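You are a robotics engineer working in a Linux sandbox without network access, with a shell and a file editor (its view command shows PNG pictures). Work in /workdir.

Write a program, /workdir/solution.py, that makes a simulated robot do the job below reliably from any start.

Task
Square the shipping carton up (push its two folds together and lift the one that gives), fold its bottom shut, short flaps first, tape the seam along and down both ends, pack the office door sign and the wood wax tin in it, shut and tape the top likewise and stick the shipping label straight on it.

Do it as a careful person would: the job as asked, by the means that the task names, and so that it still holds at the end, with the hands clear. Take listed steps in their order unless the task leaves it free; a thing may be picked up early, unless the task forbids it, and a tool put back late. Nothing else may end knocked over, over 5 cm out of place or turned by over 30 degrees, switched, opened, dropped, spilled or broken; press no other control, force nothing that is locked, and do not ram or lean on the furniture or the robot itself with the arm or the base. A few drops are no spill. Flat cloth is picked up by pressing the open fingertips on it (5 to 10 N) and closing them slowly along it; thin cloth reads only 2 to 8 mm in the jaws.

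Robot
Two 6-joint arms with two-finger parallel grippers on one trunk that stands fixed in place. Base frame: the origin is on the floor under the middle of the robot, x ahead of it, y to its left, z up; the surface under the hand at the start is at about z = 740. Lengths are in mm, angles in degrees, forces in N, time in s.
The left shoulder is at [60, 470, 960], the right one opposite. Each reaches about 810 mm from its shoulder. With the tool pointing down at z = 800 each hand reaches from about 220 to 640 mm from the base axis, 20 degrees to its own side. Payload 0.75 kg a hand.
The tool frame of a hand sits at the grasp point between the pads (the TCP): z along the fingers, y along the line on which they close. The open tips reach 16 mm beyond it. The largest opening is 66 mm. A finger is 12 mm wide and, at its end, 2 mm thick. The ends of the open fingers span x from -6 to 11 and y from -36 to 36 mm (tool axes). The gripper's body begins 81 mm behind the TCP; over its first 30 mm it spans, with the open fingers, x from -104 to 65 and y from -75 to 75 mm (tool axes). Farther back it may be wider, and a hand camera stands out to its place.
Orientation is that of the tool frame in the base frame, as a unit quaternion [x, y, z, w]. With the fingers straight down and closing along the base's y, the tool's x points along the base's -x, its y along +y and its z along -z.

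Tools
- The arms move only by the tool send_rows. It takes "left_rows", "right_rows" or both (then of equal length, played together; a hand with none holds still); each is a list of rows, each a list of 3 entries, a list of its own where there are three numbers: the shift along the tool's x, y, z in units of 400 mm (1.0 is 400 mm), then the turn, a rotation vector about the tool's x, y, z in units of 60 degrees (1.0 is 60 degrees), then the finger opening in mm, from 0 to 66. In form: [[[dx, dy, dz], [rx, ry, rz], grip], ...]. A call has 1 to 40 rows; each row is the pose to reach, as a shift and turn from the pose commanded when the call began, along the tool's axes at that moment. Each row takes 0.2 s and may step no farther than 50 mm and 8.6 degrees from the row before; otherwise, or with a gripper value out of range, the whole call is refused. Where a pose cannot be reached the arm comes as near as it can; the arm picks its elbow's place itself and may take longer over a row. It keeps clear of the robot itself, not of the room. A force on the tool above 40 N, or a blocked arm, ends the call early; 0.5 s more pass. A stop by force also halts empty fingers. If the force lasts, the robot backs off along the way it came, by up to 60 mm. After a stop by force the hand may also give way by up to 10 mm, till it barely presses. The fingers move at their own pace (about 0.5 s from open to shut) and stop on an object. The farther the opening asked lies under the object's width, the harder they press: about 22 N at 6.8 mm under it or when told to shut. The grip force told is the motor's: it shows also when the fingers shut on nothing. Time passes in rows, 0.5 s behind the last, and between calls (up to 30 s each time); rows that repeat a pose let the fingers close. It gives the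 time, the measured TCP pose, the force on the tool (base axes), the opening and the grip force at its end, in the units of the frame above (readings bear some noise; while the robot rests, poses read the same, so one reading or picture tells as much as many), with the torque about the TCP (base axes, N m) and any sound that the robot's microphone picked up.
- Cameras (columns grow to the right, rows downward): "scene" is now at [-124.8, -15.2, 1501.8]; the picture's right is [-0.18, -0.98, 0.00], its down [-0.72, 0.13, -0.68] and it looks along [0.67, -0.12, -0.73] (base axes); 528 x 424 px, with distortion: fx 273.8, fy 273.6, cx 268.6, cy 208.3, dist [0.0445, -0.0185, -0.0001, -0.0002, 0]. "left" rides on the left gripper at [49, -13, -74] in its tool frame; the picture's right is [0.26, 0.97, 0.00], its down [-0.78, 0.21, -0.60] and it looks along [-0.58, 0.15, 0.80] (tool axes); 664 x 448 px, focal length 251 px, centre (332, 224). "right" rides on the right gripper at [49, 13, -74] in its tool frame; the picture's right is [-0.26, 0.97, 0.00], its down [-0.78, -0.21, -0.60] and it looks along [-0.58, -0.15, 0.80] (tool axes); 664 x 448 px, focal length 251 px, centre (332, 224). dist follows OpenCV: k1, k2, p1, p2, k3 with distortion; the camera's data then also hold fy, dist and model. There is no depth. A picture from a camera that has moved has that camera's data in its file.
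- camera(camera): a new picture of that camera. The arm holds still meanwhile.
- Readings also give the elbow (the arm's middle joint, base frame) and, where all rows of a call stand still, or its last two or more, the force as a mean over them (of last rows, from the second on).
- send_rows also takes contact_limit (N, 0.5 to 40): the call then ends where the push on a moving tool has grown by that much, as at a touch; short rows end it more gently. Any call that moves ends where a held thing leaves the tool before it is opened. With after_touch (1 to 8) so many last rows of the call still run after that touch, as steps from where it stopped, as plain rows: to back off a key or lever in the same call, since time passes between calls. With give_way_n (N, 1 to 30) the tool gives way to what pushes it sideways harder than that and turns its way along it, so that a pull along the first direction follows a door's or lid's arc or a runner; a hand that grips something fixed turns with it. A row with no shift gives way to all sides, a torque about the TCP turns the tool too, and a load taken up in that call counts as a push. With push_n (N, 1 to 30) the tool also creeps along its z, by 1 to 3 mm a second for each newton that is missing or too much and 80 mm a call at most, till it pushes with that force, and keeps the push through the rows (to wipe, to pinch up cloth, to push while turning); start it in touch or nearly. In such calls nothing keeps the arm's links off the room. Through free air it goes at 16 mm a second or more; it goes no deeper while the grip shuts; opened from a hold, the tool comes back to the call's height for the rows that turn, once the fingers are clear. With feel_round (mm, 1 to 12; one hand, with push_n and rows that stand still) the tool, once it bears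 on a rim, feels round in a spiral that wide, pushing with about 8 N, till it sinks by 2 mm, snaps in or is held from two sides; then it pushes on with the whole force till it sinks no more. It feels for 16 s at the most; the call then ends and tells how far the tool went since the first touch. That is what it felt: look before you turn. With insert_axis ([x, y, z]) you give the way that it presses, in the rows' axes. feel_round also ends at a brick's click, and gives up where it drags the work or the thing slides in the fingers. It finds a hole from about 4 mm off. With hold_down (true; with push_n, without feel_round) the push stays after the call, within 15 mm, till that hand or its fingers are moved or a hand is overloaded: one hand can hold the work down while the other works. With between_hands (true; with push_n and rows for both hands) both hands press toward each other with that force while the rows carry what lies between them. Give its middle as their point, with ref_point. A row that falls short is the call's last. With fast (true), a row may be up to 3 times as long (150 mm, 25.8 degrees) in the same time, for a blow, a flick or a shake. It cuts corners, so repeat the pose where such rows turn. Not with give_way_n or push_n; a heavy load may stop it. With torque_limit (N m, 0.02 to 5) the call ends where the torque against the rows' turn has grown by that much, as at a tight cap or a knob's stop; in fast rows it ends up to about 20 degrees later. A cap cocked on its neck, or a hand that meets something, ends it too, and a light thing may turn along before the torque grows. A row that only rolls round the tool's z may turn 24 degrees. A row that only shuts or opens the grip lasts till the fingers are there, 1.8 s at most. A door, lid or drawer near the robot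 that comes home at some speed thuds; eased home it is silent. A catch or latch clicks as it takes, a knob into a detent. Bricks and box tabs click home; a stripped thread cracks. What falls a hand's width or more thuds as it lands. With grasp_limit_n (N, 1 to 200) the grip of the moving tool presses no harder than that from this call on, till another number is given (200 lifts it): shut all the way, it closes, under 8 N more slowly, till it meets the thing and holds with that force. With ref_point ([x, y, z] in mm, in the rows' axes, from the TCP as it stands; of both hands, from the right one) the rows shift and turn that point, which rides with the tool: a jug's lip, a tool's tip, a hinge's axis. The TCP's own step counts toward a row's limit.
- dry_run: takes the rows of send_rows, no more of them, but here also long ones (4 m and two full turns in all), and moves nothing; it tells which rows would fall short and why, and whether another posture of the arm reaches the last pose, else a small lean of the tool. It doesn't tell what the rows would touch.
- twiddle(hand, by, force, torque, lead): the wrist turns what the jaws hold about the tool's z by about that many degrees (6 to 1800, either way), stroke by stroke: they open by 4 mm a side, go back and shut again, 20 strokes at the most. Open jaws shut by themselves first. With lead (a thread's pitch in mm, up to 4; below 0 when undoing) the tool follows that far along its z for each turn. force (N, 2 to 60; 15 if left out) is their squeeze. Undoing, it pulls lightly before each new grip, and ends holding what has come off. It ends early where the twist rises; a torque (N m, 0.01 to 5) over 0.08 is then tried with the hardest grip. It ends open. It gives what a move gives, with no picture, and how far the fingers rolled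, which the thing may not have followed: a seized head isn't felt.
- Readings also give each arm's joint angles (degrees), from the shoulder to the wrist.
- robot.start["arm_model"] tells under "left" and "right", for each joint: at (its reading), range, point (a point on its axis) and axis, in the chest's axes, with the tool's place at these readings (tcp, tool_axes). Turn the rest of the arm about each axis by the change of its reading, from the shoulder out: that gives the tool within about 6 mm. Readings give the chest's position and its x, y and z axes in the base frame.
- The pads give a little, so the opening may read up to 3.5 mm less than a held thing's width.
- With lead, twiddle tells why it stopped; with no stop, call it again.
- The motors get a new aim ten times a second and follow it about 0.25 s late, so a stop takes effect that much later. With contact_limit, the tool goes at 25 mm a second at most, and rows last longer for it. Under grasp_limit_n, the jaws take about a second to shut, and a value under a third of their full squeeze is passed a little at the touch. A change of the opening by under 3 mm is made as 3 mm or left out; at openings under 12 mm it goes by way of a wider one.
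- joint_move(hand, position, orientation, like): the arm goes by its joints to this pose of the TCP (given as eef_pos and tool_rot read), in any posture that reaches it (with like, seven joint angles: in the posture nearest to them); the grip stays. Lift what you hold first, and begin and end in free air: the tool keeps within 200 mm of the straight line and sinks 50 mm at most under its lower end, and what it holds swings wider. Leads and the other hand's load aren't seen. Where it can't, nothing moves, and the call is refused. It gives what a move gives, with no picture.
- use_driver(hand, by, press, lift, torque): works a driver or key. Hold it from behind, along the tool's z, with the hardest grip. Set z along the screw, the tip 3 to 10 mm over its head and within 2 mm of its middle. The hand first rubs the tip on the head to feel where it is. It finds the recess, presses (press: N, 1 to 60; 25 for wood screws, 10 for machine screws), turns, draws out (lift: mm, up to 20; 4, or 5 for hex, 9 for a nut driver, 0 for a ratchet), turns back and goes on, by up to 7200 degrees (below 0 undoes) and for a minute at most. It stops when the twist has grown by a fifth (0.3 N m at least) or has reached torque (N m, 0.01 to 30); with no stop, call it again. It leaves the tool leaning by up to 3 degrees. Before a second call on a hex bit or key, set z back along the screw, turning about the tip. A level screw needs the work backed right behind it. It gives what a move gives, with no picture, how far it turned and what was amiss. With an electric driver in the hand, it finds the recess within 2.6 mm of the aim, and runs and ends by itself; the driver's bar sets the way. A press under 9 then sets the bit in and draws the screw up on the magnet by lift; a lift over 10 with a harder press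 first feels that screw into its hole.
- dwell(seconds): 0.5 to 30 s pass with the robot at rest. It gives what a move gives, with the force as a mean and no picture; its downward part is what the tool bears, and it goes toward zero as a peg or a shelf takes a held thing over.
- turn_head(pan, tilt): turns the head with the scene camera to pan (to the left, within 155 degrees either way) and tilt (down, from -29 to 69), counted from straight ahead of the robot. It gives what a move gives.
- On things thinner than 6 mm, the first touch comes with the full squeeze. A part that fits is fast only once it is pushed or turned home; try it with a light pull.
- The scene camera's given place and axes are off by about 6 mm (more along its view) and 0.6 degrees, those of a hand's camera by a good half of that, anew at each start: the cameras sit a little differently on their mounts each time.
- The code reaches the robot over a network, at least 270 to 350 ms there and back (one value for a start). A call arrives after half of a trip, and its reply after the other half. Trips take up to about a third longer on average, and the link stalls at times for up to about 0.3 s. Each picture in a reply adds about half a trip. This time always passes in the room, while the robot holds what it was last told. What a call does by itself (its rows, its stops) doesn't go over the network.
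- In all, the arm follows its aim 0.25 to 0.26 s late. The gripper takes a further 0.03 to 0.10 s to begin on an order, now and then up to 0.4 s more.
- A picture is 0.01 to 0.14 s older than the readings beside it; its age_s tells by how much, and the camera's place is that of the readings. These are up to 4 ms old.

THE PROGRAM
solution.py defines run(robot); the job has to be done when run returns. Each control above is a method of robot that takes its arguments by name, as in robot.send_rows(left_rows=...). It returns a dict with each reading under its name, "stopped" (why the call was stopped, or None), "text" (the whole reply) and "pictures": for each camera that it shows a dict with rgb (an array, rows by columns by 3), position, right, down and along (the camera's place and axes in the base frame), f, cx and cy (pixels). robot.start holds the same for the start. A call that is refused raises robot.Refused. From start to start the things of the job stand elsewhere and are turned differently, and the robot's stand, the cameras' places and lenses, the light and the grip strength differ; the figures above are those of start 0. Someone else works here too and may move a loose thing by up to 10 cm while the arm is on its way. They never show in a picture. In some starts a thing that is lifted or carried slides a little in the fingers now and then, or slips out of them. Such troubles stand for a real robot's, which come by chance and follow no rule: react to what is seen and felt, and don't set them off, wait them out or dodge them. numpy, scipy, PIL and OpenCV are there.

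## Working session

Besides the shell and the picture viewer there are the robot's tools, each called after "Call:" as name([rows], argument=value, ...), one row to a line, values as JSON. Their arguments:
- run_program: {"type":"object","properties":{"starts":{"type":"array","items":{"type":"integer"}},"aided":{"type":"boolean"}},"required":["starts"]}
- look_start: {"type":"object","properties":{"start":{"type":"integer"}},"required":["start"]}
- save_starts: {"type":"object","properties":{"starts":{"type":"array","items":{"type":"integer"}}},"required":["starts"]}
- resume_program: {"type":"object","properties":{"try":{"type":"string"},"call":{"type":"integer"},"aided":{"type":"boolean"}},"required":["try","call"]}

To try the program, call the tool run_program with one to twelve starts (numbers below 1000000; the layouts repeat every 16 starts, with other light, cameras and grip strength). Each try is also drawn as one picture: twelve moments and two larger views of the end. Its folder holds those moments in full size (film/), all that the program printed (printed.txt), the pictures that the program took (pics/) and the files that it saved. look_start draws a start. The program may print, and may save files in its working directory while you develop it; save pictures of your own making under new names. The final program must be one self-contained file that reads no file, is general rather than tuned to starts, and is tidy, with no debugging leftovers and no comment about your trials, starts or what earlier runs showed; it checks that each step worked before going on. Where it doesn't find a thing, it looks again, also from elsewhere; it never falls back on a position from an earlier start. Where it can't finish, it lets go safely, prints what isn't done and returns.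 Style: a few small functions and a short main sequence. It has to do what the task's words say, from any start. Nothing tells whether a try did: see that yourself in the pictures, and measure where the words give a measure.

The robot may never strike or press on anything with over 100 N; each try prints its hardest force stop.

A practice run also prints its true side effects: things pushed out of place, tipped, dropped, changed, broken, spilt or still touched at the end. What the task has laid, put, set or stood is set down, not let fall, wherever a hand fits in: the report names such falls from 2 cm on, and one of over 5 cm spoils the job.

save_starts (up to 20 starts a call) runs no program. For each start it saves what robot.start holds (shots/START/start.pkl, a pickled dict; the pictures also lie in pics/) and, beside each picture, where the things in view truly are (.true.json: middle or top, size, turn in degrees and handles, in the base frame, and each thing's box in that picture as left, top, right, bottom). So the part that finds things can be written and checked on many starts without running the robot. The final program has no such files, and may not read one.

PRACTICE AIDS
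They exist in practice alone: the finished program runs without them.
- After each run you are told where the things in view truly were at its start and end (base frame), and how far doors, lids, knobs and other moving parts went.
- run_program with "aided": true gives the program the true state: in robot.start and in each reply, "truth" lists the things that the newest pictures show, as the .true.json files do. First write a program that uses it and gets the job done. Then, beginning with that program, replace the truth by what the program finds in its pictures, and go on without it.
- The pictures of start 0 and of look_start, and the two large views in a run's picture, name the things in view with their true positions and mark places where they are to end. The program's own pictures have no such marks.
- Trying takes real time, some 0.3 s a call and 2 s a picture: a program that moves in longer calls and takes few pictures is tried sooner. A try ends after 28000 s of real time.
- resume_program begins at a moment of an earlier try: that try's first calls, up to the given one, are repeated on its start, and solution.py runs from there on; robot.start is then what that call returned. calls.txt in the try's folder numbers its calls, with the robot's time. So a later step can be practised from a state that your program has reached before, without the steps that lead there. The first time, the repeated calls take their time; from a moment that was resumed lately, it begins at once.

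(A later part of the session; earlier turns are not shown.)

```bash
cd /workdir/dev; wc -l core.py motion.py vision.py bench.py job.py dbg.py; cat job.py
```

```text
  185 core.py
  225 motion.py
  287 vision.py
  211 bench.py
  706 job.py
  147 dbg.py
 1761 total


# ---------------------------------------------------------------- the sign and the tin

def grasp_place(bench, thing, place):
    """The thing's place, turned the way the left hand best takes it."""
    away = heading(place.o - SHOULDER['left'])
    if thing is bench.sign:
        return Pose(*place.o[:2], away + wrap(place.yaw - away, 180))
    return max((Pose(*place.o[:2], away + turn) for turn in range(-75, 76, 15)), key=lambda p: min(grasp_ease(p), 10) / 2
               + min(p.gap(bench.obstacles(thing), -15, 15, -45, 45), 15) - abs(p.yaw - away) / 30)


def pick_up(bot, bench, thing):
    def grasp(place, back, z):
        place = grasp_place(bench, thing, place)
        return reaching('left', place(-back, 0, z), grasp_axes(place), 66, 0)

    place = thing.place = grasp_place(bench, thing, bench.close_in(thing, lambda place: grasp(place, 35, 125)))
    thing.axes = rot(Z, -place.yaw) @ grasp(place, 0, 21)[1]
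    bot.move(left=thing.carried(place, 34))
    bot.settle('left')
    bot.move(left=thing.carried(place, 0), step=10)
    thing.take(bot)
    bot.move(left=thing.carried(place, 60), step=15)


def set_down(bot, thing, place):
    bot.move(left=thing.carried(place, 24), step=20)
    bot.settle('left', tolerance=3, tries=1)
    bot.move(left=thing.carried(place, -3), step=6)
    thing.let_go(bot, 66)
    thing.place = place
    bot.move(left=thing.carried(place, 105))


def make_room(bot, bench):
    """Moves the sign and the tin aside, out of the room that the work on the carton takes."""
    for thing in sorted((bench.sign, bench.tin), key=lambda thing: -bench.find(thing).o[1]):
        if thing.outline()[:, 1].min() < 245:
            spot = bench.free_spot(thing)
            pick_up(bot, bench, thing)
            way = np.linspace(thing.place.o, spot.o, 12)
            height = 60 if bench.label.place.gap(way, *bench.label.bounds) > 90 else 120
            bot.move(left=[thing.carried(thing.place, height), thing.carried(spot, height)], step=25)
            set_down(bot, thing, spot)
            check(bench.find(thing).near(spot, 30, 91), 'the %s is not where it was put' % thing.name)


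def pack(bot, bench, thing, side):
    """Sets a thing down in the carton, on that side of its middle line."""
    box = bench.carton((upright, SPREAD))
    place = thing.sight(bench.view, thing.region, 290, thing.turns)
    if (not place or box.gap([place.o], -110, 110, -75, 75) < 0) and bench.holds(thing):
        return
    bench.find(thing)
    pick_up(bot, bench, thing)

    def at(v, z, tilt):
        return box(3, v * side, z), rot(box.u, tilt * side) @ rot(Z, box.yaw) @ thing.axes

    bot.move(left=thing.carried(thing.place, 225))
    bench.hover(left=at(0, 140, 0))
    bot.move(left=at(0, 20, 0))
    bot.settle('left', tolerance=3, tries=2)
    bot.move(left=[at(14, -15, 8), at(31, -45, 16), at(31, -77, 16)], step=7, turn=3)
    check(box.local(bot.left.pose[0])[2] < -58, 'the %s does not go down into the carton' % thing.name)
    thing.let_go(bot, thing.width + 9)
    bot.move(left=[at(24, -35, 16), at(0, 20, 0), at(0, 140, 0)], step=12, turn=4)
    thing.place = None
    check(bench.holds(thing), 'the %s is not in the carton' % thing.name)


# ---------------------------------------------------------------- opening the carton

def opening_axes(flat):
    return {hand: rot(flat.v, 33 * MIRROR[hand]) @ frame(-Z, -flat.u) for hand in HANDS}


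def opening_room(flat, things, edge):
    """The least clearance that opening the carton has where it lies."""
    axes = opening_axes(flat)
    reach = [spare_reach(h, flat(u, -25, z) - TIP * axes[h][:, 2], axes[h])
             for h, u, z in (('left', -128, 0), ('right', 284, 0), ('right', -20, 75))]
    return min(flat.gap(things, -215, 260, -127, 127), flat.gap(things, -260, -128, -90, 80),
               flat.gap(things, 260, 410, -100, 0), min(flat(-215, -127)[0], flat(260, -127)[0]) - PLATE + 15,
               min(flat(-140, -35)[0], flat(290, -35)[0]) - edge - 5, flat(-40)[1] + 175, *reach)


def opening_place(flat, things, edge):
    """A place near the flat carton's own with room to open it."""
    def merit(place):
        sweep = flat.toward(place, .5).gap(things, -110, 260, -127, 127)
        return min(opening_room(place, things, edge), 35) + min(sweep, 0) - norm(place(75) - flat(75)) / 40 \
            - abs(place.yaw - flat.yaw) / 8

    return max((Pose(x, y, yaw) for x in range(310, int(edge) + 140, 10) for y in range(-260, 30, 10)
                for yaw in range(-105, -69, 5)), key=merit)


def drag(bot, bench, goal):
    """Slides the flat carton under the open fingertips. It only turns on the way, so a short way takes a detour."""
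    flat = bench.box
    detour = X * np.clip(2 * abs(goal.yaw - flat.yaw) - norm(goal(75) - flat(75)) / 2, 0, 40)
    places = [flat.toward(goal, t) for t in np.linspace(0, 1, 9)]
    points = [place(75) + detour * (1 - abs(k - 4) / 4) for k, place in enumerate(places)]

    def at(k, z, pull=0):
        force = unit(points[k] - points[k - 1] + Z) * pull
        return reaching('right', points[k] + Z * z, frame(-Z, -places[k].u), 66, force=force)

    bench.hover(right=at(0, 110))
    bot.move(right=at(0, 35), step=15)
    bot.settle('right', tolerance=3, tries=2)
    bot.move(right=at(0, 16), step=10)
    bot.move(right=(None,), hold=7, push_n=19)
    bot.move(right=[at(k, 16, 9) for k in range(1, 9)] + [at(8, 16)], step=12, turn=3, hold=2, push_n=19)
    bot.move(right=[at(8, 30), at(8, 90)], step=15)
    bench.box = goal


def press_down(bot, hand, force, path):
    """Follows a path while the hand bears down with that force."""
    bot.push_on(**{hand: path}, step=5, hold=1, push_n=force, insert_axis=list(bot.arms[hand].sent[1].T @ -Z))


def square_up(bot, bench):
    """Pushes the folds together, lifts the right one and bends the tube past square, since it springs back.

    With its rear finger on the table, the right hand meets the fold between its two layers, where it gives best.
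    """
    flat, right = bench.box, bot.right
    u, axes = flat.u, opening_axes(flat)

    def stop(at, z, lean=0):
        return reaching('left', flat(at, -25, z), rot(flat.v, -lean) @ axes['left'], 0)

    def fold(tip, push=0):
        return reaching('right', tip, axes['right'], 14, force=-u * push)

    def arc(angles, push, radius=150):
        return [fold(hinge + u * (radius * cos(a) - 4) + Z * radius * sin(a), push) for a in angles]

    bench.hover(left=stop(-126, 90), right=fold(flat(282, -25, 90)))
    bot.move(left=stop(-126, 20), right=fold(flat(282, -25, 24)))
    bot.settle(*HANDS, tolerance=2.5, tries=2)
    press_down(bot, 'left', 5, [stop(-126, 2)] * 5 + [stop(-108, 2)])
    press_down(bot, 'right', 3, [fold(flat(282, -25, 6))] * 5 + [fold(flat(264, -25, 6), push) for push in (0, 18)])
    hinge = V(*(right.tip - u * 150)[:2], TABLE + 4)
    bot.push_on(right=arc([12], 17), step=3)
    bot.push_on(right=arc([15], 15) + arc([20], 13) + arc([25], 10), step=6)
    bot.push_on(left=stop(-110, 5, 12), right=arc((35, 45, 55, 65), 6), step=8)
    bot.push_on(right=arc((75, 82, 89), 2, 148), step=6)
    press_down(bot, 'right', 12, [(None,)] * 6)
    bot.push_on(left=[stop(-130, 14, 12), stop(-180, 70, 12), stop(-310, 230, 12)], step=12)
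    bot.push_on(right=arc(range(93, 130, 3), 2, 147), step=8, hold=8)
    bot.push_on(right=arc(range(120, 84, -5), 0), step=10)
    bot.push_on(right=(right.aim[0] - right.aim[1][:, 2] * 40, None, 24), step=6)
    bot.push_on(right=(right.aim[0] + Z * 60,))


def stand_up(bot, bench):
    """Pinches the upper long flap at the near end and lets the carton hang from it, that end up."""
    shift, rise = 75 * cos(bench.state[0]), 75 * sin(bench.state[0])
    tube, goal = Pose(*bench.box(shift)[:2], bench.box.yaw), bench.site

    def path(flip, spin):
        def at(t, up=0, back=0, grip=0):
            axes = rot(Z, tube.yaw + spin * t) @ rot(X, -90 * min(1, t / .65))
            centre = tube.toward(goal, t)(0, 0, np.interp(t, (0, .2, .55, .8, 1), (rise + 2, 150, 172, 150, 140)))
            p = centre + axes @ (V(shift, -50, rise) + rot(X, -np.interp(t, (0, .1), (8, 15))) @ V(0, -66, 0))
            z = axes @ rot(X, -np.interp(t, (0, .2), (25, 15))) @ Y
            return p + Z * up - z * back, frame(z, np.cross(axes[:, 0], z) * flip), grip

        return [at(0, 70, 70, 60), at(0, -4, 50, 60), at(0, -4, 0, 60), at(0, 4)] + [at(t / 15) for t in range(1, 16)]

    turn = wrap(goal.yaw - tube.yaw, 180)
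    ways = [(hand, path(flip, turn + more)) for hand in HANDS for flip in (1, -1) for more in (0, -180, 180)]
    ways.sort(key=lambda option: -ease(*option))
    hand, way = next((option for option in ways[:4] if bot.can_follow(*option)), ways[0])
    arm = bot.arms[hand]
    bench.hover(**{hand: way[0]})
    bot.move(**{hand: way[1]})
    bot.settle(hand, tolerance=3, tries=2)
    bot.move(**{hand: way[2]}, step=12)
    bot.move(**{hand: way[3]}, hold=3)
    check(arm.width > 1.5, 'the flap was missed')
    bot.move(**{hand: way[4:]}, step=20, turn=5)
    p, R = arm.aim
    plumb = rot(np.cross(R[:, 2], -Z), 12) @ R
    bot.move(**{hand: (p - Z * (14 - arm.miss()[2]) + (R - plumb)[:, 2] * 66, plumb)}, step=4, turn=2)
    bot.grip(**{hand: 40})
    bot.rise(hand, 70)
    bench.box = goal


def erect(bot, bench):
    """Opens the flat carton and stands it on its top flaps."""
    for patience in range(8):
        flat = bench.carton(*LYING, *ERECT)
        if bench.shape is inverted:
            return
        if bench.state[0] > 30:
            stand_up(bot, bench)
            continue
        things = bench.obstacles()
        goal, room = opening_place(flat, things, bench.edge), opening_room(flat, things, bench.edge)
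        if room < min(15, opening_room(goal, things, bench.edge) - 14) - 5 * patience:
            drag(bot, bench, goal)
        else:
            square_up(bot, bench)
    raise Trouble('the carton does not stand up')


# ---------------------------------------------------------------- moving the carton

def carry(bot, bench, goal, bends=()):
    """Takes the open carton to the goal by its short flaps, and there shears it through these angles."""
    box, shear, goal = bench.box, bench.state[0], goal.at(bench.box.o[2])

    def at(hand, flip, place, angle, z, grip=0):
        wall = bearing(place.yaw + angle) * MIRROR[hand]
        return reaching(hand, place(111 * MIRROR[hand], 0, z) - wall * 45, frame(-Z, np.cross(wall, Z) * flip), grip, 0)

    lifted = [(box.toward(goal, t), shear + (90 - shear) * t, 60) for t in (0, .25, .5, .75, 1)]
    lifted += [(goal, angle, 57) for angle in bends]
    flips = {h: max((1, -1), key=lambda flip: ease(h, [at(h, flip, *s) for s in lifted])) for h in HANDS}

    def both(*station):
        return {h: at(h, flips[h], *station) for h in HANDS}

    bench.hover(**both(box, shear, 120, 56))
    bot.move(**both(box, shear, 46, 56))
    bot.settle(*HANDS, tolerance=4, tries=1)
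    bot.grip(left=0, right=0, hold=3)
    check(min(bot.left.width, bot.right.width) > 1.5, 'a short flap was missed')
    bot.move(**together(*[both(*station) for station in lifted]), step=10, turn=4)
    bot.move(**both(goal, 90, 42), step=5)
    bot.grip(left=40, right=40)
    bot.move(**both(goal, 90, 125, 40))
    bench.box = goal


def swivel(bot, bench, goal):
    """Slides and turns the standing carton on the table, with the open fingers astride two opposite corners."""
    def at(place, gap):
        out = bearing(place.yaw - 45)
        return {h: reaching(h, place(114 * m, -79 * m) + out * m * (gap - 28),
                            frame(-out * m * cos(72) - Z * sin(72), np.cross(out, Z) * m), 66) for h, m in MIRROR.items()}

    start = bench.box.raised(-72 if bench.shape is inverted and bench.state[1] > 75 else -12)
    goal = goal.at(start.o[2])
    bench.hover(**at(start.raised(140), 45))
    bot.move(**at(start.raised(5), 30))
    bot.settle(*HANDS, tolerance=4, tries=2)
    bot.move(**together(*[at(start.toward(goal, t / 6), -1) for t in range(7)]), step=8, turn=3)
    bot.move(**together(at(goal, 35), at(goal.raised(140), 55)), step=15)
    bench.box = goal


def bring(bot, bench, goal, shape, *states):
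    """Gets the standing carton, in one of these states, square and to the goal. Gives the middle of its top."""
    for tolerance in 22, 25, 30, 35:
        box = bench.carton(*[(shape, state) for state in states])
        square, tube = bench.state[0] > 80, shape is inverted and max(bench.state[2::2]) < 30
        if square and box.near(goal, tolerance, 13 if tube else tolerance / 3):
            return box
        if tube:
            carry(bot, bench, goal, () if square else [*range(100, 161, 10), *[160] * 12, *range(150, 89, -10)])
        else:
            swivel(bot, bench, goal)
    raise Trouble('the carton does not stand square in its place')


def make_square(bot, bench):
    bring(bot, bench, bench.site, inverted, SKEW, OPEN)


def clamp(place, roll, lean, gap, squeeze=0):
    """Both hands' poses with the open fingertips at the carton's end walls, rolled about its length."""
    poses = {}
    for hand in HANDS:
        out, y = place.u * MIRROR[hand], rot(place.u, roll) @ place.v * MIRROR[hand]
        z, tip = -out * cos(lean) - Z * sin(lean), place.o + out * (114 + gap)
        R = frame(z - y * (y @ z), y)
        poses[hand] = *loaded(hand, tip - TIP * R[:, 2], R, (-out * squeeze, tip)), 66
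    return poses


def roll_over(bot, bench, goal):
    """Takes the carton between both hands and sets it on its taped bottom. The tips only hold square to a wall."""
    start, high, goal = bench.box.raised(-70), goal.at(TABLE + 175), goal.at(TABLE + 70)
    bench.hover(**clamp(start.raised(90), -25, 20, 60))
    bot.move(**clamp(start.raised(8), -25, 7, 20))
    bot.settle(*HANDS, tolerance=3, tries=2)
    bot.move(**together(clamp(start, -25, 7, 0), clamp(start, -25, 7, 0, 11)), step=6, hold=1)
    bot.move(**together(clamp(start.raised(40), -25, 7, 0, 11), clamp(high, -25, 7, 0, 11)), step=15, turn=4)
    bot.move(**together(*[clamp(high, roll, 7, 0, 11) for roll in range(-15, 156, 10)]), turn=5)
    bot.move(**clamp(goal.raised(25), 155, 7, 0, 11), step=15)
    bot.move(**clamp(goal.raised(-14), 155, 7, 0, 11), step=4)
    bot.move(**together(clamp(goal, 155, 7, 0), clamp(goal.raised(8), 155, 7, 25)), step=8)
    bot.move(**clamp(goal.raised(180), 155, 30, 70))


def turn_over(bot, bench):
    """Sets the carton on its taped bottom. Either way up it has the same outline, so the tape tells."""
    x = max(320, bench.edge + 70)
    goal = Pose(x, max(.7 * x - 275, bench.gun.outline()[:, 1].max() + 320), -90)
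    bench.carton((inverted, SHUT))
    if bench.taped() > .5:
        bring(bot, bench, goal, inverted, SHUT)
        roll_over(bot, bench, goal)
        bench.box = goal
        bench.carton((inverted, SHUT))
< truncated lines 323-359 >
...g one.
    """
    if hand == 'right':
        box = bring(bot, bench, bench.site, shape, SKEW, SPREAD, HALF)
        other, grasp, axes, aside = 'left', box(-111, 0, 44), frame(-Z, box.u), 0
    else:
        box = bring(bot, bench, bench.site, shape, HALF, FOLDED)
        other, grasp, axes, aside = 'right', box(70, -85, 44), rot(box.u, 10) @ leaning(box, 'right', 20), -45
    out = MIRROR[hand]

    def hold(height, grip):
        return reaching(other, grasp - axes[:, 2] * height, axes, grip, 0)

    def at(u, share, z, lean=0, push=0):
        return reaching(hand, box(u * out, aside * share, z - 8), leaning(box, hand, lean), 0, force=-box.u * out * push)

    arc = [at(112 - radius * sin(a) + 7 * cos(a), share, radius * cos(a) + 4 * sin(a), 13 - a / 8, push) for a, radius, share, push
           in ((0, 58, 1, 2), (30, 58, 1, 4), (50, 56, .8, 3), (70, 52, .4, 1), (88, 46, 0, 0))]
    bench.hover(**{hand: at(146, 1, 130, 12), other: hold(85, 48)})
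    bot.move(**{hand: at(146, 1, 62, 12), other: hold(0, 48)})
    bot.settle(*HANDS, tolerance=4, tries=2)
    bot.grip(**{other: 0}, hold=3)
    check(bot.arms[other].width > 1.5, 'a flap was missed')
    bot.move(**{hand: arc + [at(72, 0, -10), at(76, 0, -32), at(83, 0, -48, -3, -4)]}, step=8)
    bot.call('dwell', seconds=9)
    depth = -box.local(bot.arms[hand].tip)[2]
    P_('   depth', depth)
    bot.move(**{hand: [at(78, 0, -30), at(80, 0, 60), at(100, 0, 140, 12)]}, step=20)
    bot.grip(**{other: 40})
    bot.move(**{other: hold(100, 40)})
    check(depth > 38, 'the short flap does not go down')
    bench.carton((shape, SPREAD), (shape, HALF), (shape, FOLDED))
    check(bench.state[3 - out] > 60, 'the short flap has sprung back')


def shut_long_flaps(bot, bench):
    """Folds both long flaps down and leaves the left hand pressing on both, astride the seam."""
    box = bench.box
    bench.hover(**on_long_flaps(box, -20, 1, 135))
    bot.move(**together(on_long_flaps(box, -35, 1, 105), on_long_flaps(box, -46, 1, 70)))
    bot.settle(*HANDS, tolerance=4, tries=1)
    folding = (-20, 2), (0, 4), (20, 6), (40, 6), (60, 6), (80, 4), (102, 0)
    bot.move(**together(*[on_long_flaps(box, a, 1, push=push) for a, push in folding]), step=7, hold=2)
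    R = leaning(box, 'left', 38)
    bot.move(left=[reaching('left', box(-42, 20, 6), R), reaching('left', box(-55, 0, 6), R, 44)], step=6, hold=1)
    bot.settle('left', tolerance=3, tries=2)
    bot.move(left=reaching('left', box(-55, 0, -3), R, force=-Z * 14), step=6)
    bot.move(right=reaching('right', box(90, -30, 120), leaning(box, 'right', 38)))
    bot.rest('right')


# ---------------------------------------------------------------- the tape gun

ROLLER = V(141.5, -50.5, 0)


def gun_grip(x):
    """The tool's axes and point in the gun's frame, from the gun's pitch, three shifts, twist and roll in the jaws."""
    return turn_by((x[5], 0, x[4])).T @ rot(Y, -x[0]) @ frame(-Z, -Y), V(x[1], x[3] - 17, x[2])


def gun_pose(origin, axes, grip):
    """The tool's pose that puts the held gun's frame there."""
    R, p = gun_grip(grip)
    return origin + axes @ p, axes @ R


def sight_grip(bot, bench):
    """Sees how the gun lies in the jaws, since it droops and may slide."""
    p, R = bot.right.pose

    def held(parts):
        return lambda x: [p + (part - gun_grip(x)[1]) @ gun_grip(x)[0] @ R.T for part in parts]

    grip, _ = bot.view('right').fit('red', held(GUN_RED), bench.grip, (12, 8, 8, 1.5, 5, 2), (60, 40, 25, 12, 6, 3))
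    bench.grip, count = bot.view('scene').fit('gun', held(GUN_BODY), grip, (3, 3, 3, 3, 2, 2), (5, 3, 2, 2))
    check(count > 20, 'the tape gun is not to be seen in the hand')


def take_gun(bot, bench):
    def at(place, z):
        return *gun_pose(place(0, 0, 29 + z), rot(Z, place.yaw), (33, -43.4, -6, 0, 0, 0)), 60

    gun = bench.gun
    bench.find(gun, bot.view('scene'))
    place = bench.close_in(gun, lambda place: at(place, 110))
    bot.move(right=at(place, 38))
    bot.settle('right')
    bot.move(right=at(place, 0), step=10)
    gun.take(bot)
    gun.home, bench.grip = gun.home or place, V(40, -43.4, -2, 0, 0, 0)
    bot.move(right=[at(place, 60)[:2], at(place, 280)[:2]], step=15)


def return_gun(bot, bench):
    def at(z):
        return gun_pose(bench.gun.home(0, 0, 29 + z), rot(Z, bench.gun.home.yaw), bench.grip)

    bot.fly(right=at(280))
    bot.move(right=at(90), step=20)
    sight_grip(bot, bench)
    bot.move(right=at(30), step=10)
    bot.settle('right', tolerance=4, tries=2)
    press_down(bot, 'right', 4, [at(14)] * 9)
    bench.gun.let_go(bot, 60)
    bench.gun.place = bench.gun.home
    bot.rise('right', 130)


def tidy_gun(bot, bench):
    """Puts the gun back in its place, if it has come to lie elsewhere."""
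    if not bench.find(bench.gun).near(bench.gun.home, 30, 15):
        take_gun(bot, bench)
        return_gun(bot, bench)
        check(bench.find(bench.gun).near(bench.gun.home, 30, 15), 'the tape gun is out of place')


class Taper:
    """Leads the gun's roller along the carton's seam."""

    def __init__(self, bot, bench):
        self.bot, self.bench, self.bias, self.slope = bot, bench, np.zeros(3), None

    def pose(self, u, z, slope, along=0, up=0):
        """The tool's pose with the roller at (u, z), pushing with (along, up), and the gun rising at that slope."""
        box = self.bench.box
        x, y = box.u * cos(slope) - Z * sin(slope), box.u * sin(slope) + Z * cos(slope)
        axes, roller = np.column_stack([x, y, np.cross(x, y)]), box(u, 0, z)
        p, R = gun_pose(roller - axes @ ROLLER, axes, self.bench.grip)
        p, R = loaded('right', p, R, (box.u * along + Z * up, roller), (Z * 5, p + (roller - p) * .42))
        return p + box(*self.bias) - box.o, R

    def roller(self):
        (p, R), (axes, point) = self.bot.right.pose, gun_grip(self.bench.grip)
        return self.bench.box.local(p + R @ axes.T @ (ROLLER - point))

    def go(self, u, z, slope, *push, fix=(0, .7, 0), step=6, turn=3, hold=0):
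        """Moves on, and takes that share of the roller's miss out of the later moves."""
        self.slope = slope
        self.bot.push_on(right=self.pose(u, z, slope, *push), step=step, turn=turn, hold=hold)
        check(self.bench.gun.still_held(self.bot), 'the tape gun has slipped from the hand')
        self.bias -= (self.roller() - V(u, 0, z)) * V(*fix)
        return self.roller()

    def leave(self):
        """Draws the gun off the carton from wherever it has got to, which tears the tape."""
        u, _, z = self.roller()
        if self.slope and self.slope < 40:
            way = (-150, z, 28), (-175, z + 10, 40), (-170, 10, 55), (-120, 70, 70)
        else:
            way = (u + 35 * np.sign(u), z + 20, self.slope or 100), (np.clip(u + 35, -120, 150), 90, 80)
        self.bot.push_on(right=[self.pose(*station) for station in way], step=15)


def hold_aside(bot, box):
    """Moves the left hand off the seam, to hold the carton down by the far flap."""
    R, p = frame(-Z + bearing(box.yaw - 65), -bearing(box.yaw + 25)), bot.left.pose[0]
    bot.move(left=[(p + Z * 40,), (p + Z * 60 - box.u * 40 + box.v * 100,)], step=20)
    bot.fly(left=reaching('left', box(0, 62, 50), R, 0))
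    bot.move(left=reaching('left', box(0, 54, 14), R))
    bot.settle('left', tolerance=3, tries=1)
    bot.move(left=reaching('left', box(0, 54, -3), R, force=-Z * 14), step=6)


def lay_tape(bot, bench, gun):
    """Rolls the tape up the far end wall, along the seam and down the near end wall, and tears it off there.

    The gun twists in the jaws under load, so the edges are found by touch: the roller springs on where a face ends.
    """
    bot.fly(right=gun.pose(185, 60, 100))
    sight_grip(bot, bench)
    gun.go(155, -38, 135, fix=(.5, .8, .8), step=20, turn=6)
    bot.heard = ''
    gun.go(122, -38, 135, -7, fix=(0, .7, .5), hold=1)
    gun.go(122, -20, 131, -7)
    wall = gun.go(122, 0, 126, -7)[0]
    check('rip' in bot.heard, 'the tape does not take')
    for z in range(12, 45, 8):
        if gun.go(122, z, 126, -7)[0] < wall - 12:
            break
    gun.bias, top = gun.bias * V(1, 1, 0) + V(wall - 112, 0, 0), 6
    for u, slope in (80, 108), (40, 80):
        top = gun.go(u, top, slope, 0, -5)[2]
    hold_aside(bot, bench.box)
    for u, slope in (0, 75), (-45, 68), (-80, 56), (-105, 43):
        top = gun.go(u, top, slope, 0, -5)[2]
    for u in range(-118, -160, -10):
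        low = gun.go(u, top, 42, 0, -5)[2]
        if low < top - 10:
            break
    gun.go(u, low - 4, 35)
    for z in np.linspace(low - 6, -55, 3):
        gun.go(-124, z, 29, 7)


def tape_shut(bot, bench, shape):
    """Folds the long flaps of the carton's upper end shut and tapes them."""
    bring(bot, bench, bench.taping_site, shape, FOLDED, AJAR, SHUT)
    if bench.taped() == 1:
        return
    shut_long_flaps(bot, bench)
    bench.carton((shape, SHUT), clear=False)
    check(bench.lies_shut(), 'the long flaps are not shut')
    check(bench.box.near(bench.taping_site, 35, 12), 'the carton has slid out of the reach of the gun')
    take_gun(bot, bench)
    gun = Taper(bot, bench)
    try:
        lay_tape(bot, bench, gun)
    finally:
        gun.leave()
    bot.rise('left', 120)
    return_gun(bot, bench)
    bench.carton((shape, SHUT))
    check(bench.taped() == 1, 'the tape does not cover the seam')


# ---------------------------------------------------------------- the label

def label_grasp(label, style, back=0, up=0, pitch=20):
    """The left hand's pose at a label's near end: the fingers nearly level, askew by the style's angle, either way up."""
    askew, flip = style
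    way = bearing(label.yaw + askew)
    return reaching('left', label(-43, -.47 * askew, up) - way * back, rot(label.v, pitch) @ frame(way, Z * flip))[:2]


def take_label(bot, bench, spot):
    """Pinches the end of the label that stands out from the feeder, and peels the label off."""
    def merit(style):
        poses = [label_grasp(place, style, *how) for place in (label, spot) for how in ((45, 90), (40, 0), (0, 0))]
        return min(ease('left', poses), 12) - abs(style[0]) / 10

    label = bench.find(bench.label).raised(75)
    style = bench.label.style = max(((askew, flip) for askew in range(-45, 46, 15) for flip in (-1, 1)), key=merit)
    P_(style, merit(style))
    bench.glance('left', label.o)
    bot.fly(left=(*label_grasp(label, style, 45, 60), 30))
    bot.view('left')
    bot.move(left=label_grasp(label, style, 40))
    bot.settle('left')
    bot.move(left=label_grasp(label, style), step=8)
    bot.settle('left', tries=2)
    bot.grip(left=0, hold=3)
    bot.move(left=[label_grasp(label, style, back, up) for back, up in ((0, 15), (5, 40), (30, 90), (30, 150))], step=6)
    bot.view('left')
    bench.label.held = True
    bot.view('scene')


def stick_label(bot, bench):
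    """Lays the label's far end on the carton, presses it on, lets go of the near end and presses that on too."""
    box = bring(bot, bench, bench.taping_site, upright, SHUT)
    spot = Pose(*box(-8, 32)[:2], box.yaw, box.o[2])
    if not bench.label.held:
        take_label(bot, bench, spot)

    def held(up, pitch, back=0):
        sag = 100 - np.sqrt(100 ** 2 - min(up, 60) ** 2)
        return label_grasp(Pose(*spot(sag)[:2], spot.yaw, spot.o[2]), bench.label.style, back, up, pitch)

    def tap(u):
        R = leaning(box, 'right', 10)
        bot.move(right=reaching('right', spot(u, 0, 22), R))
        bot.move(right=reaching('right', spot(u), R, force=-Z * 7), step=6, hold=1)
        bot.move(right=reaching('right', spot(u, 0, 22), R), step=10)

    bench.hover(left=held(130, 15))
    bot.move(left=held(75, 15))
    bot.settle('left')
    bot.view('scene'); bot.view('left')
    bot.move(left=[held(45, 15), held(25, 20), held(5, 26)], step=6)
    bot.view('scene'); bot.view('left')
    bot.fly(right=reaching('right', spot(45, 0, 80), leaning(box, 'right', 10), 0))
    for u in (45, 15, -15):
        tap(u)
    bot.view('scene')
    bot.grip(left=12)
    bench.label.held = False
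    bot.move(left=[held(8, 26, 30), held(70, 26, 80)], step=8)
    tap(-45)
    bot.rise('right', 80)
    bench.carton((upright, SHUT))
    bench.glance('left', spot.o)


# ---------------------------------------------------------------- the job

TRIES = 4


def back_off(bot, bench, hand):
    """Lets go of the carton, and takes the hand up and out of the work."""
    arm = bot.arms[hand]
    if not any(thing.hand == hand and thing.still_held(bot) for thing in bench.things):
        bot.push_on(**{hand: (None, None, max(arm.grip, 30))}, hold=2)
    p, R = arm.aim
    p = p - R[:, 2] * 30
    bot.push_on(**{hand: [(p + Z * 10,), reaching(hand, V(*p[:2], max(p[2], 1030)), R, ahead=0)]}, step=15)


def withdraw(bot, bench):
    """Gets both hands clear, and sets down what they hold."""
    try:
        for hand in HANDS:
            back_off(bot, bench, hand)
        if bench.gun.held:
            return_gun(bot, bench)
        for thing in bench.sign, bench.tin:
            if thing.held:
                bot.fly(left=thing.carried(thing.place, 260))
                set_down(bot, thing, thing.place)
        bot.rest()
    except Trouble as trouble:
        print('On the way out:', trouble)


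def persist(bot, bench, step, *args):
    """Tries a step a few times, each time from a fresh look. True if it worked."""
    for _ in range(TRIES):
        try:
            step(bot, bench, *args)
            return True
        except Trouble as trouble:
            print('Trouble:', trouble)
            withdraw(bot, bench)
    return False


def plan(bench):
    return [('calibrate the arms and cameras', calibrate),
            ('find the things', survey),
            ('make room', make_room),
            ('open the carton', erect),
            ('square it up', make_square),
            ('spread its long bottom flaps', spread_flaps, inverted),
            ('fold the first short bottom flap', fold_short_flap, inverted, 'right'),
            ('fold the second short bottom flap', fold_short_flap, inverted, 'left'),
            ('shut and tape the bottom', tape_shut, inverted),
            ('put the tape gun back', tidy_gun),
            ('turn the carton over', turn_over),
            ('spread its long top flaps', spread_flaps, upright),
            ('pack the door sign', pack, bench.sign, 1),
            ('pack the wax tin', pack, bench.tin, -1),
            ('fold the first short top flap', fold_short_flap, upright, 'right'),
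            ('fold the second short top flap', fold_short_flap, upright, 'left'),
            ('shut and tape the top', tape_shut, upright),
            ('put the tape gun back again', tidy_gun),
            ('stick the label on', stick_label)]


def run(robot):
    bot = Bot(robot)
    bench = Bench(bot)
    steps = plan(bench)
    while steps and persist(bot, bench, *steps[0][1:]):
        steps.pop(0)
    print('Not done: ' + ', '.join(step[0] for step in steps) if steps else 'Done.')
```

```bash
cd /workdir/dev; sed -n 318,366p job.py; cat bench.py
```

```text
# ---------------------------------------------------------------- the flaps

def leaning(box, hand, lean):
    """Tool axes that lean back along the carton toward the hand's side, closing across it as far as the wrist rolls."""
    way = bearing(max(box.yaw, -38) if hand == 'left' else box.yaw) * MIRROR[hand]
    return frame(-Z * cos(lean) - way * sin(lean), np.cross(Z, way))


def on_long_flaps(box, angle, side, radius=58, push=0):
    """Both hands' shut fingertips on the outside (side 1) or inside (-1) of the long flaps, folded in by that angle."""
    v, z = 75 - radius * sin(angle) + 6 * side * cos(angle), radius * cos(angle) + 5 * side * sin(angle)
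    lean = np.interp(v, (20, 35, 65), (42, 35, 25)) + max(z - 55, 0) / 4
    apart = np.interp(v, (20, 35, 70), (12, 0, -12))
    inward, down = box.v * cos(min(angle, 90)), -Z * sin(min(angle, 90))
    return {h: reaching(h, box(apart * MIRROR[h], -v * MIRROR[h], z - 4), leaning(box, h, lean), 0,
                        force=(inward * MIRROR[h] + down) * push * side) for h in HANDS}


def spread_flaps(bot, bench, shape):
    """Bends the long flaps outward, so that a hand fits in between."""
    box = bench.carton((shape, OPEN), (shape, SPREAD))
    bench.hover(**on_long_flaps(box, 8, -1, 140))
    bot.move(**on_long_flaps(box, 18, -1, 55))
    bot.settle(*HANDS, tolerance=4, tries=1)
    bot.move(**together(*[on_long_flaps(box, a, -1, 55, 3) for a in (-5, -20, -32)]), step=8, hold=8)
    bot.move(**together(*[on_long_flaps(box, a, -1, r) for a, r in ((-10, 58), (5, 80), (0, 170))]), step=15)


def fold_short_flap(bot, bench, shape, hand):
    """Folds the short flap on the hand's side, the right one first, far past level, since it springs back.

    The other hand holds the carton in line with the push, or the tube would go out of square: the first time by the
    opposite short flap, the second time by a long one.
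    """
    if hand == 'right':
        box = bring(bot, bench, bench.site, shape, SKEW, SPREAD, HALF)
        other, grasp, axes, aside = 'left', box(-111, 0, 44), frame(-Z, box.u), 0
    else:
        box = bring(bot, bench, bench.site, shape, HALF, FOLDED)
        other, grasp, axes, aside = 'right', box(70, -85, 44), rot(box.u, 10) @ leaning(box, 'right', 20), -45
    out = MIRROR[hand]

    def hold(height, grip):
        return reaching(other, grasp - axes[:, 2] * height, axes, grip, 0)

    def at(u, share, z, lean=0, push=0):
        return reaching(hand, box(u * out, aside * share, z - 8), leaning(box, hand, lean), 0, force=-box.u * out * push)



# ---------------------------------------------------------------- the bench

PLATE = 185.0
TOPS = {lying: TABLE, inverted: TABLE + 181, upright: TABLE + 107}
LYING = [(lying, (shear,)) for shear in (2, 20, 40, 60, 80)]
ERECT = [(inverted, (shear, 0, 0, 0, 0)) for shear in (70, 90, 110)]
SKEW, OPEN, SPREAD, HALF = (65, 0, 0, 0, 0), (90, 0, 0, 0, 0), (90, -10, 0, -10, 0), (90, -8, 90, -8, 0)
FOLDED, AJAR, SHUT = (90, -8, 90, -8, 90), (90, 50, 90, 50, 90), (90, 90, 90, 90, 90)


def grasp_axes(place):
    return frame(-Z * cos(14) + place.u * sin(14), place.v)


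def grasp_ease(place):
    return ease('left', [(place(0, 0, 21), grasp_axes(place))])


class Thing:
    """A loose thing: its looks and bounds, the hand for it, its width in the jaws, and the part of the table to search."""

    def __init__(self, name, colour, shape, bounds, hand, width, region, turns):
        self.name, self.colour, self.shape, self.bounds = name, colour, shape, bounds
        self.hand, self.width, self.region, self.turns = hand, width, V(*region), turns
        self.place = self.home = self.axes = self.style = None
        self.held = False

    def outline(self, place=None):
        return (place or self.place).outline(*self.bounds)

    def sight(self, view, guess, reach, turns):
        """Its place, if the view shows it within reach of the guess."""
        match, x = search(view, self.colour, self.shape, guess, reach, turns if len(self.turns) > 1 else [0])
        radii = (4, 3, 2, 2) if view.name == 'scene' else (16, 8, 4, 3)
        x, count = view.fit(self.colour, self.shape, x, (15, 15, 8), radii)
        return Pose(*x) if match > .45 and count > 10 else None

    def carried(self, place, z):
        """The hand's pose that holds it that far above a place."""
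        return reaching(self.hand, place(0, 0, 21 + z), rot(Z, place.yaw) @ self.axes, ahead=0)[:2]

    def take(self, bot):
        bot.grip(**{self.hand: 0}, hold=3)
        self.held = abs(bot.arms[self.hand].width - self.width) < 5
        check(self.held, 'the %s was missed' % self.name)

    def still_held(self, bot):
        self.held = self.held and bot.arms[self.hand].width > self.width - 8
        return self.held

    def let_go(self, bot, opening):
        check(self.still_held(bot), 'the %s has slipped from the hand' % self.name)
        self.held = False
        bot.grip(**{self.hand: opening})


class Bench:
    """What is known of the table and the things on it."""

    def __init__(self, bot):
        self.bot = bot
        self.edge = self.site = self.taping_site = self.box = self.shape = self.state = self.view = self.grip = None
        self.sign = Thing('door sign', 'wood', sign_shape, (-75, 75, -23, 23), 'left', 45, (430, 150, 0), range(-90, 90, 6))
        self.tin = Thing('wax tin', 'lid', tin_shape, (-27, 27, -27, 27), 'left', 54, (430, 150, 0), [0])
        self.gun = Thing('tape gun', 'gun', gun_shape, (-154, 154, -62, 62), 'right', 22, (480, -520, 10), range(-80, 81, 5))
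        self.label = Thing('label', 'paper', label_shape, (-57, 86, -60, 60), 'left', 0, (570, 130, 0), range(-60, 61, 5))
        self.things = self.sign, self.tin, self.gun, self.label

    def obstacles(self, *spared):
        return np.vstack([thing.outline() for thing in self.things if thing.place and thing not in spared])

    def glance(self, hand, target):
        """A picture of the target from the hand's camera, high above it."""
        away = bearing(heading(target - SHOULDER[hand]))
        R = frame(-Z * cos(20) + away * sin(20), np.cross(Z, away))
        self.bot.fly(**{hand: reaching(hand, target - away * 90 + Z * 270, R, 66)})
        return self.bot.view(hand)

    def find(self, thing, view=None):
        """Looks for a thing with the scene camera, and then with a hand's camera from several places."""
        if view is None:
            self.bot.rest()
            view = self.bot.view('scene')
        place = thing.sight(view, thing.region, 180 if thing is self.label else 290, thing.turns)
        for dx, dy in ((0, 0), (-100, 120), (100, 120), (-100, -120), (100, -120)):
            if place is None:
                guess = thing.region + V(dx, dy, 0)
                place = thing.sight(self.glance(thing.hand, V(*guess[:2], TABLE)), guess, 140, thing.turns)
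        check(place, 'the %s is not to be seen' % thing.name)
        thing.place = place
        return place

    def close_in(self, thing, hover):
        """Brings the hand to hover(place) over a thing, and follows the thing if it is not where it was."""
        for _ in range(5):
            before = thing.place
            self.bot.fly(**{thing.hand: hover(before)})
            place = thing.sight(self.bot.view(thing.hand), before.values, 120, range(-40, 41, 5))
            thing.place = place or self.find(thing)
            if place and place.near(before, 15, 8):
                return place
        raise Trouble('the %s does not stay in sight' % thing.name)

    def sight_carton(self, view, states, guess, reach, turns):
        """How well the view bears out the best of these states, and its shape and values."""
        def fitted(shape, state):
            x = search(view, 'card', shape, V(*guess, *state), reach, turns, 5)[1]
            x[2] = x[2] if shape is lying else wrap(x[2] + 60, 180) - 60
            x = search(view, 'card', shape, x, 40, range(-10, 11, 5))[1]
            x = view.fit('card', shape, x, (15, 15, 6, 10, 15, 15, 15, 15)[:len(x)], (6, 4, 3, 2, 2))[0]
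            return view.bears_out('card', shape(x)), shape, x

        return max((fitted(*state) for state in states), key=lambda option: option[0])

    def carton(self, *states, clear=True):
        """Finds the carton, in one of these states, with the hands out of the way. Gives the middle of its top."""
        if clear:
            self.bot.rest()
        view = self.view = self.bot.view('scene')
        best = self.sight_carton(view, states, self.box.values, 130, range(-40, 41, 5))
        if clear and best[0] < .75:
            wide = self.sight_carton(view, states, self.box.values, 280, range(-90, 90, 5))
            best = max(best, wide, key=lambda option: option[0])
        share, shape, x = best
        check(share > (.55 if clear else .3), 'the carton is not as it should be')
        self.shape, self.state, self.box = shape, x[3:], Pose(*x[:3], TOPS[shape])
        return self.box

    def lies_shut(self):
        """Whether the carton, as last seen, has an even top, with no dark gap or raised flap."""
        points = np.array([self.box(u, v) for u in range(5, 96, 15) for v in (-55, -35, -15, 15, 35, 55)])
        light = self.view.at(self.view.light, points) + 1
        return np.mean(abs(np.log(light / np.median(light))) < .3) > .88

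    def taped(self):
        """The share of the seam, and of the end in view, that had tape on both sides when the carton was last seen."""
        line = [self.box(u) for u in range(-105, 106, 15)]
        for end in -1, 1:
            if self.box.local(self.view.eye)[0] * end > 300:
                line += [self.box(114 * end, 0, z) for z in (-10, -20, -30)]
        warm = self.view.at(self.view.warm, np.array([[p + self.box.v * v for v in (-8, 8, -52, 52)] for p in line]))
        return np.mean(warm[:, :2].min(1) - warm[:, 2:].mean(1) > .1)

    def holds(self, thing):
        """Whether a look from above shows the thing in the open carton."""
        view = self.glance('left', self.box(0, 0, -90))
        floor = np.array([self.box(u, v, -78) for u in range(-90, 91, 4) for v in range(-56, 57, 4)])
        return view.at(view.colours[thing.colour][1], floor).mean() > thing.width * thing.bounds[1] / 50000

    def hover(self, **goals):
        """Flies to the carton, and makes sure that it is still where it was seen."""
        self.bot.fly(**goals)
        view, x = self.bot.view('scene'), np.r_[self.box.values, self.state]
        here, around = (search(view, 'card', self.shape, x, reach, turns)[0]
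                        for reach, turns in ((6, [0]), (120, range(-30, 31, 6))))
        check(here > around - .07, 'the carton has been moved')

    def free_spot(self, thing):
        """A bare place on the left of the table, clear of the work on the carton."""
        xs, ys = np.arange(150, 750, 4), np.arange(150, 600, 4)
        view = self.bot.view('scene')
        bare = view.at(view.table, level_grid(xs, ys, TABLE)) > .5
        room = cv2.distanceTransform(cv2.medianBlur(bare.astype(np.uint8), 3), cv2.DIST_L2, 3) * 4

        def clearance(spot):
            cells = ((thing.outline(spot)[:, :2] - 150) / 4).round().astype(int)
            return min(room[cells[:, 1], cells[:, 0]].min(), spot.gap(self.obstacles(thing), *thing.bounds), 36)

        def merit(spot):
            return clearance(spot) + min(grasp_ease(spot), 10) - abs(spot.o[1] - 330) / 10 - (spot.o[0] - self.edge) / 12

        spot = max((Pose(x, y, 0) for x in range(int(self.edge) + 50, 620, 10) for y in range(280, 430, 10)), key=merit)
        check(clearance(spot) > 12, 'there is no room for the %s' % thing.name)
        return spot


def calibrate(bot, bench):
    """Looks at the flat carton from many sides, to learn the errors of the arms and the cameras."""
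    bot.call('turn_head', pan=0, tilt=54)
    for hand in HANDS:
        bot.view(hand)
    bot.rest()
    views = [bot.view('scene')]
    match, flat = search(views[0], 'card', flat_carton, V(450, -120, -90), 280, range(-70, 71, 4))
    check(match > .6, 'the flat carton is not to be seen')
    for k in range(8):
        poses = {hand: survey_pose(hand, k, Pose(*flat)(75)) for hand in HANDS}
        poses = {hand: pose for hand, pose in poses.items() if pose}
        if poses:
            bot.fly(**poses)
        views += [bot.view(hand) for hand in poses]
    bot.rest()
    views.append(bot.view('scene'))
    errors, counts = solve_errors(views, flat)
    check(min(counts[0], counts[-1], np.percentile(counts, 20)) > 45, 'the views of the carton disagree')
    bot.correct(errors)
    bench.box = Pose(*flat)


def survey(bot, bench):
    """Finds the table's near edge and the things on it."""
    bot.rest()
    view, xs = bot.view('scene'), np.arange(150, 450, 2)
    share = view.at(view.table, level_grid(xs, np.arange(-400, 341, 20), TABLE)).mean(0)
    bench.edge = float(xs[gaussian_filter1d(share, 4, order=1).argmax()])
    far = max(bench.edge - 265, 0)
    bench.site, bench.taping_site = Pose(340 + far, -90, -35), Pose(340 + far, -130 - .6 * far, -41 - .11 * far)
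    for thing in bench.things:
        bench.find(thing, view)
```

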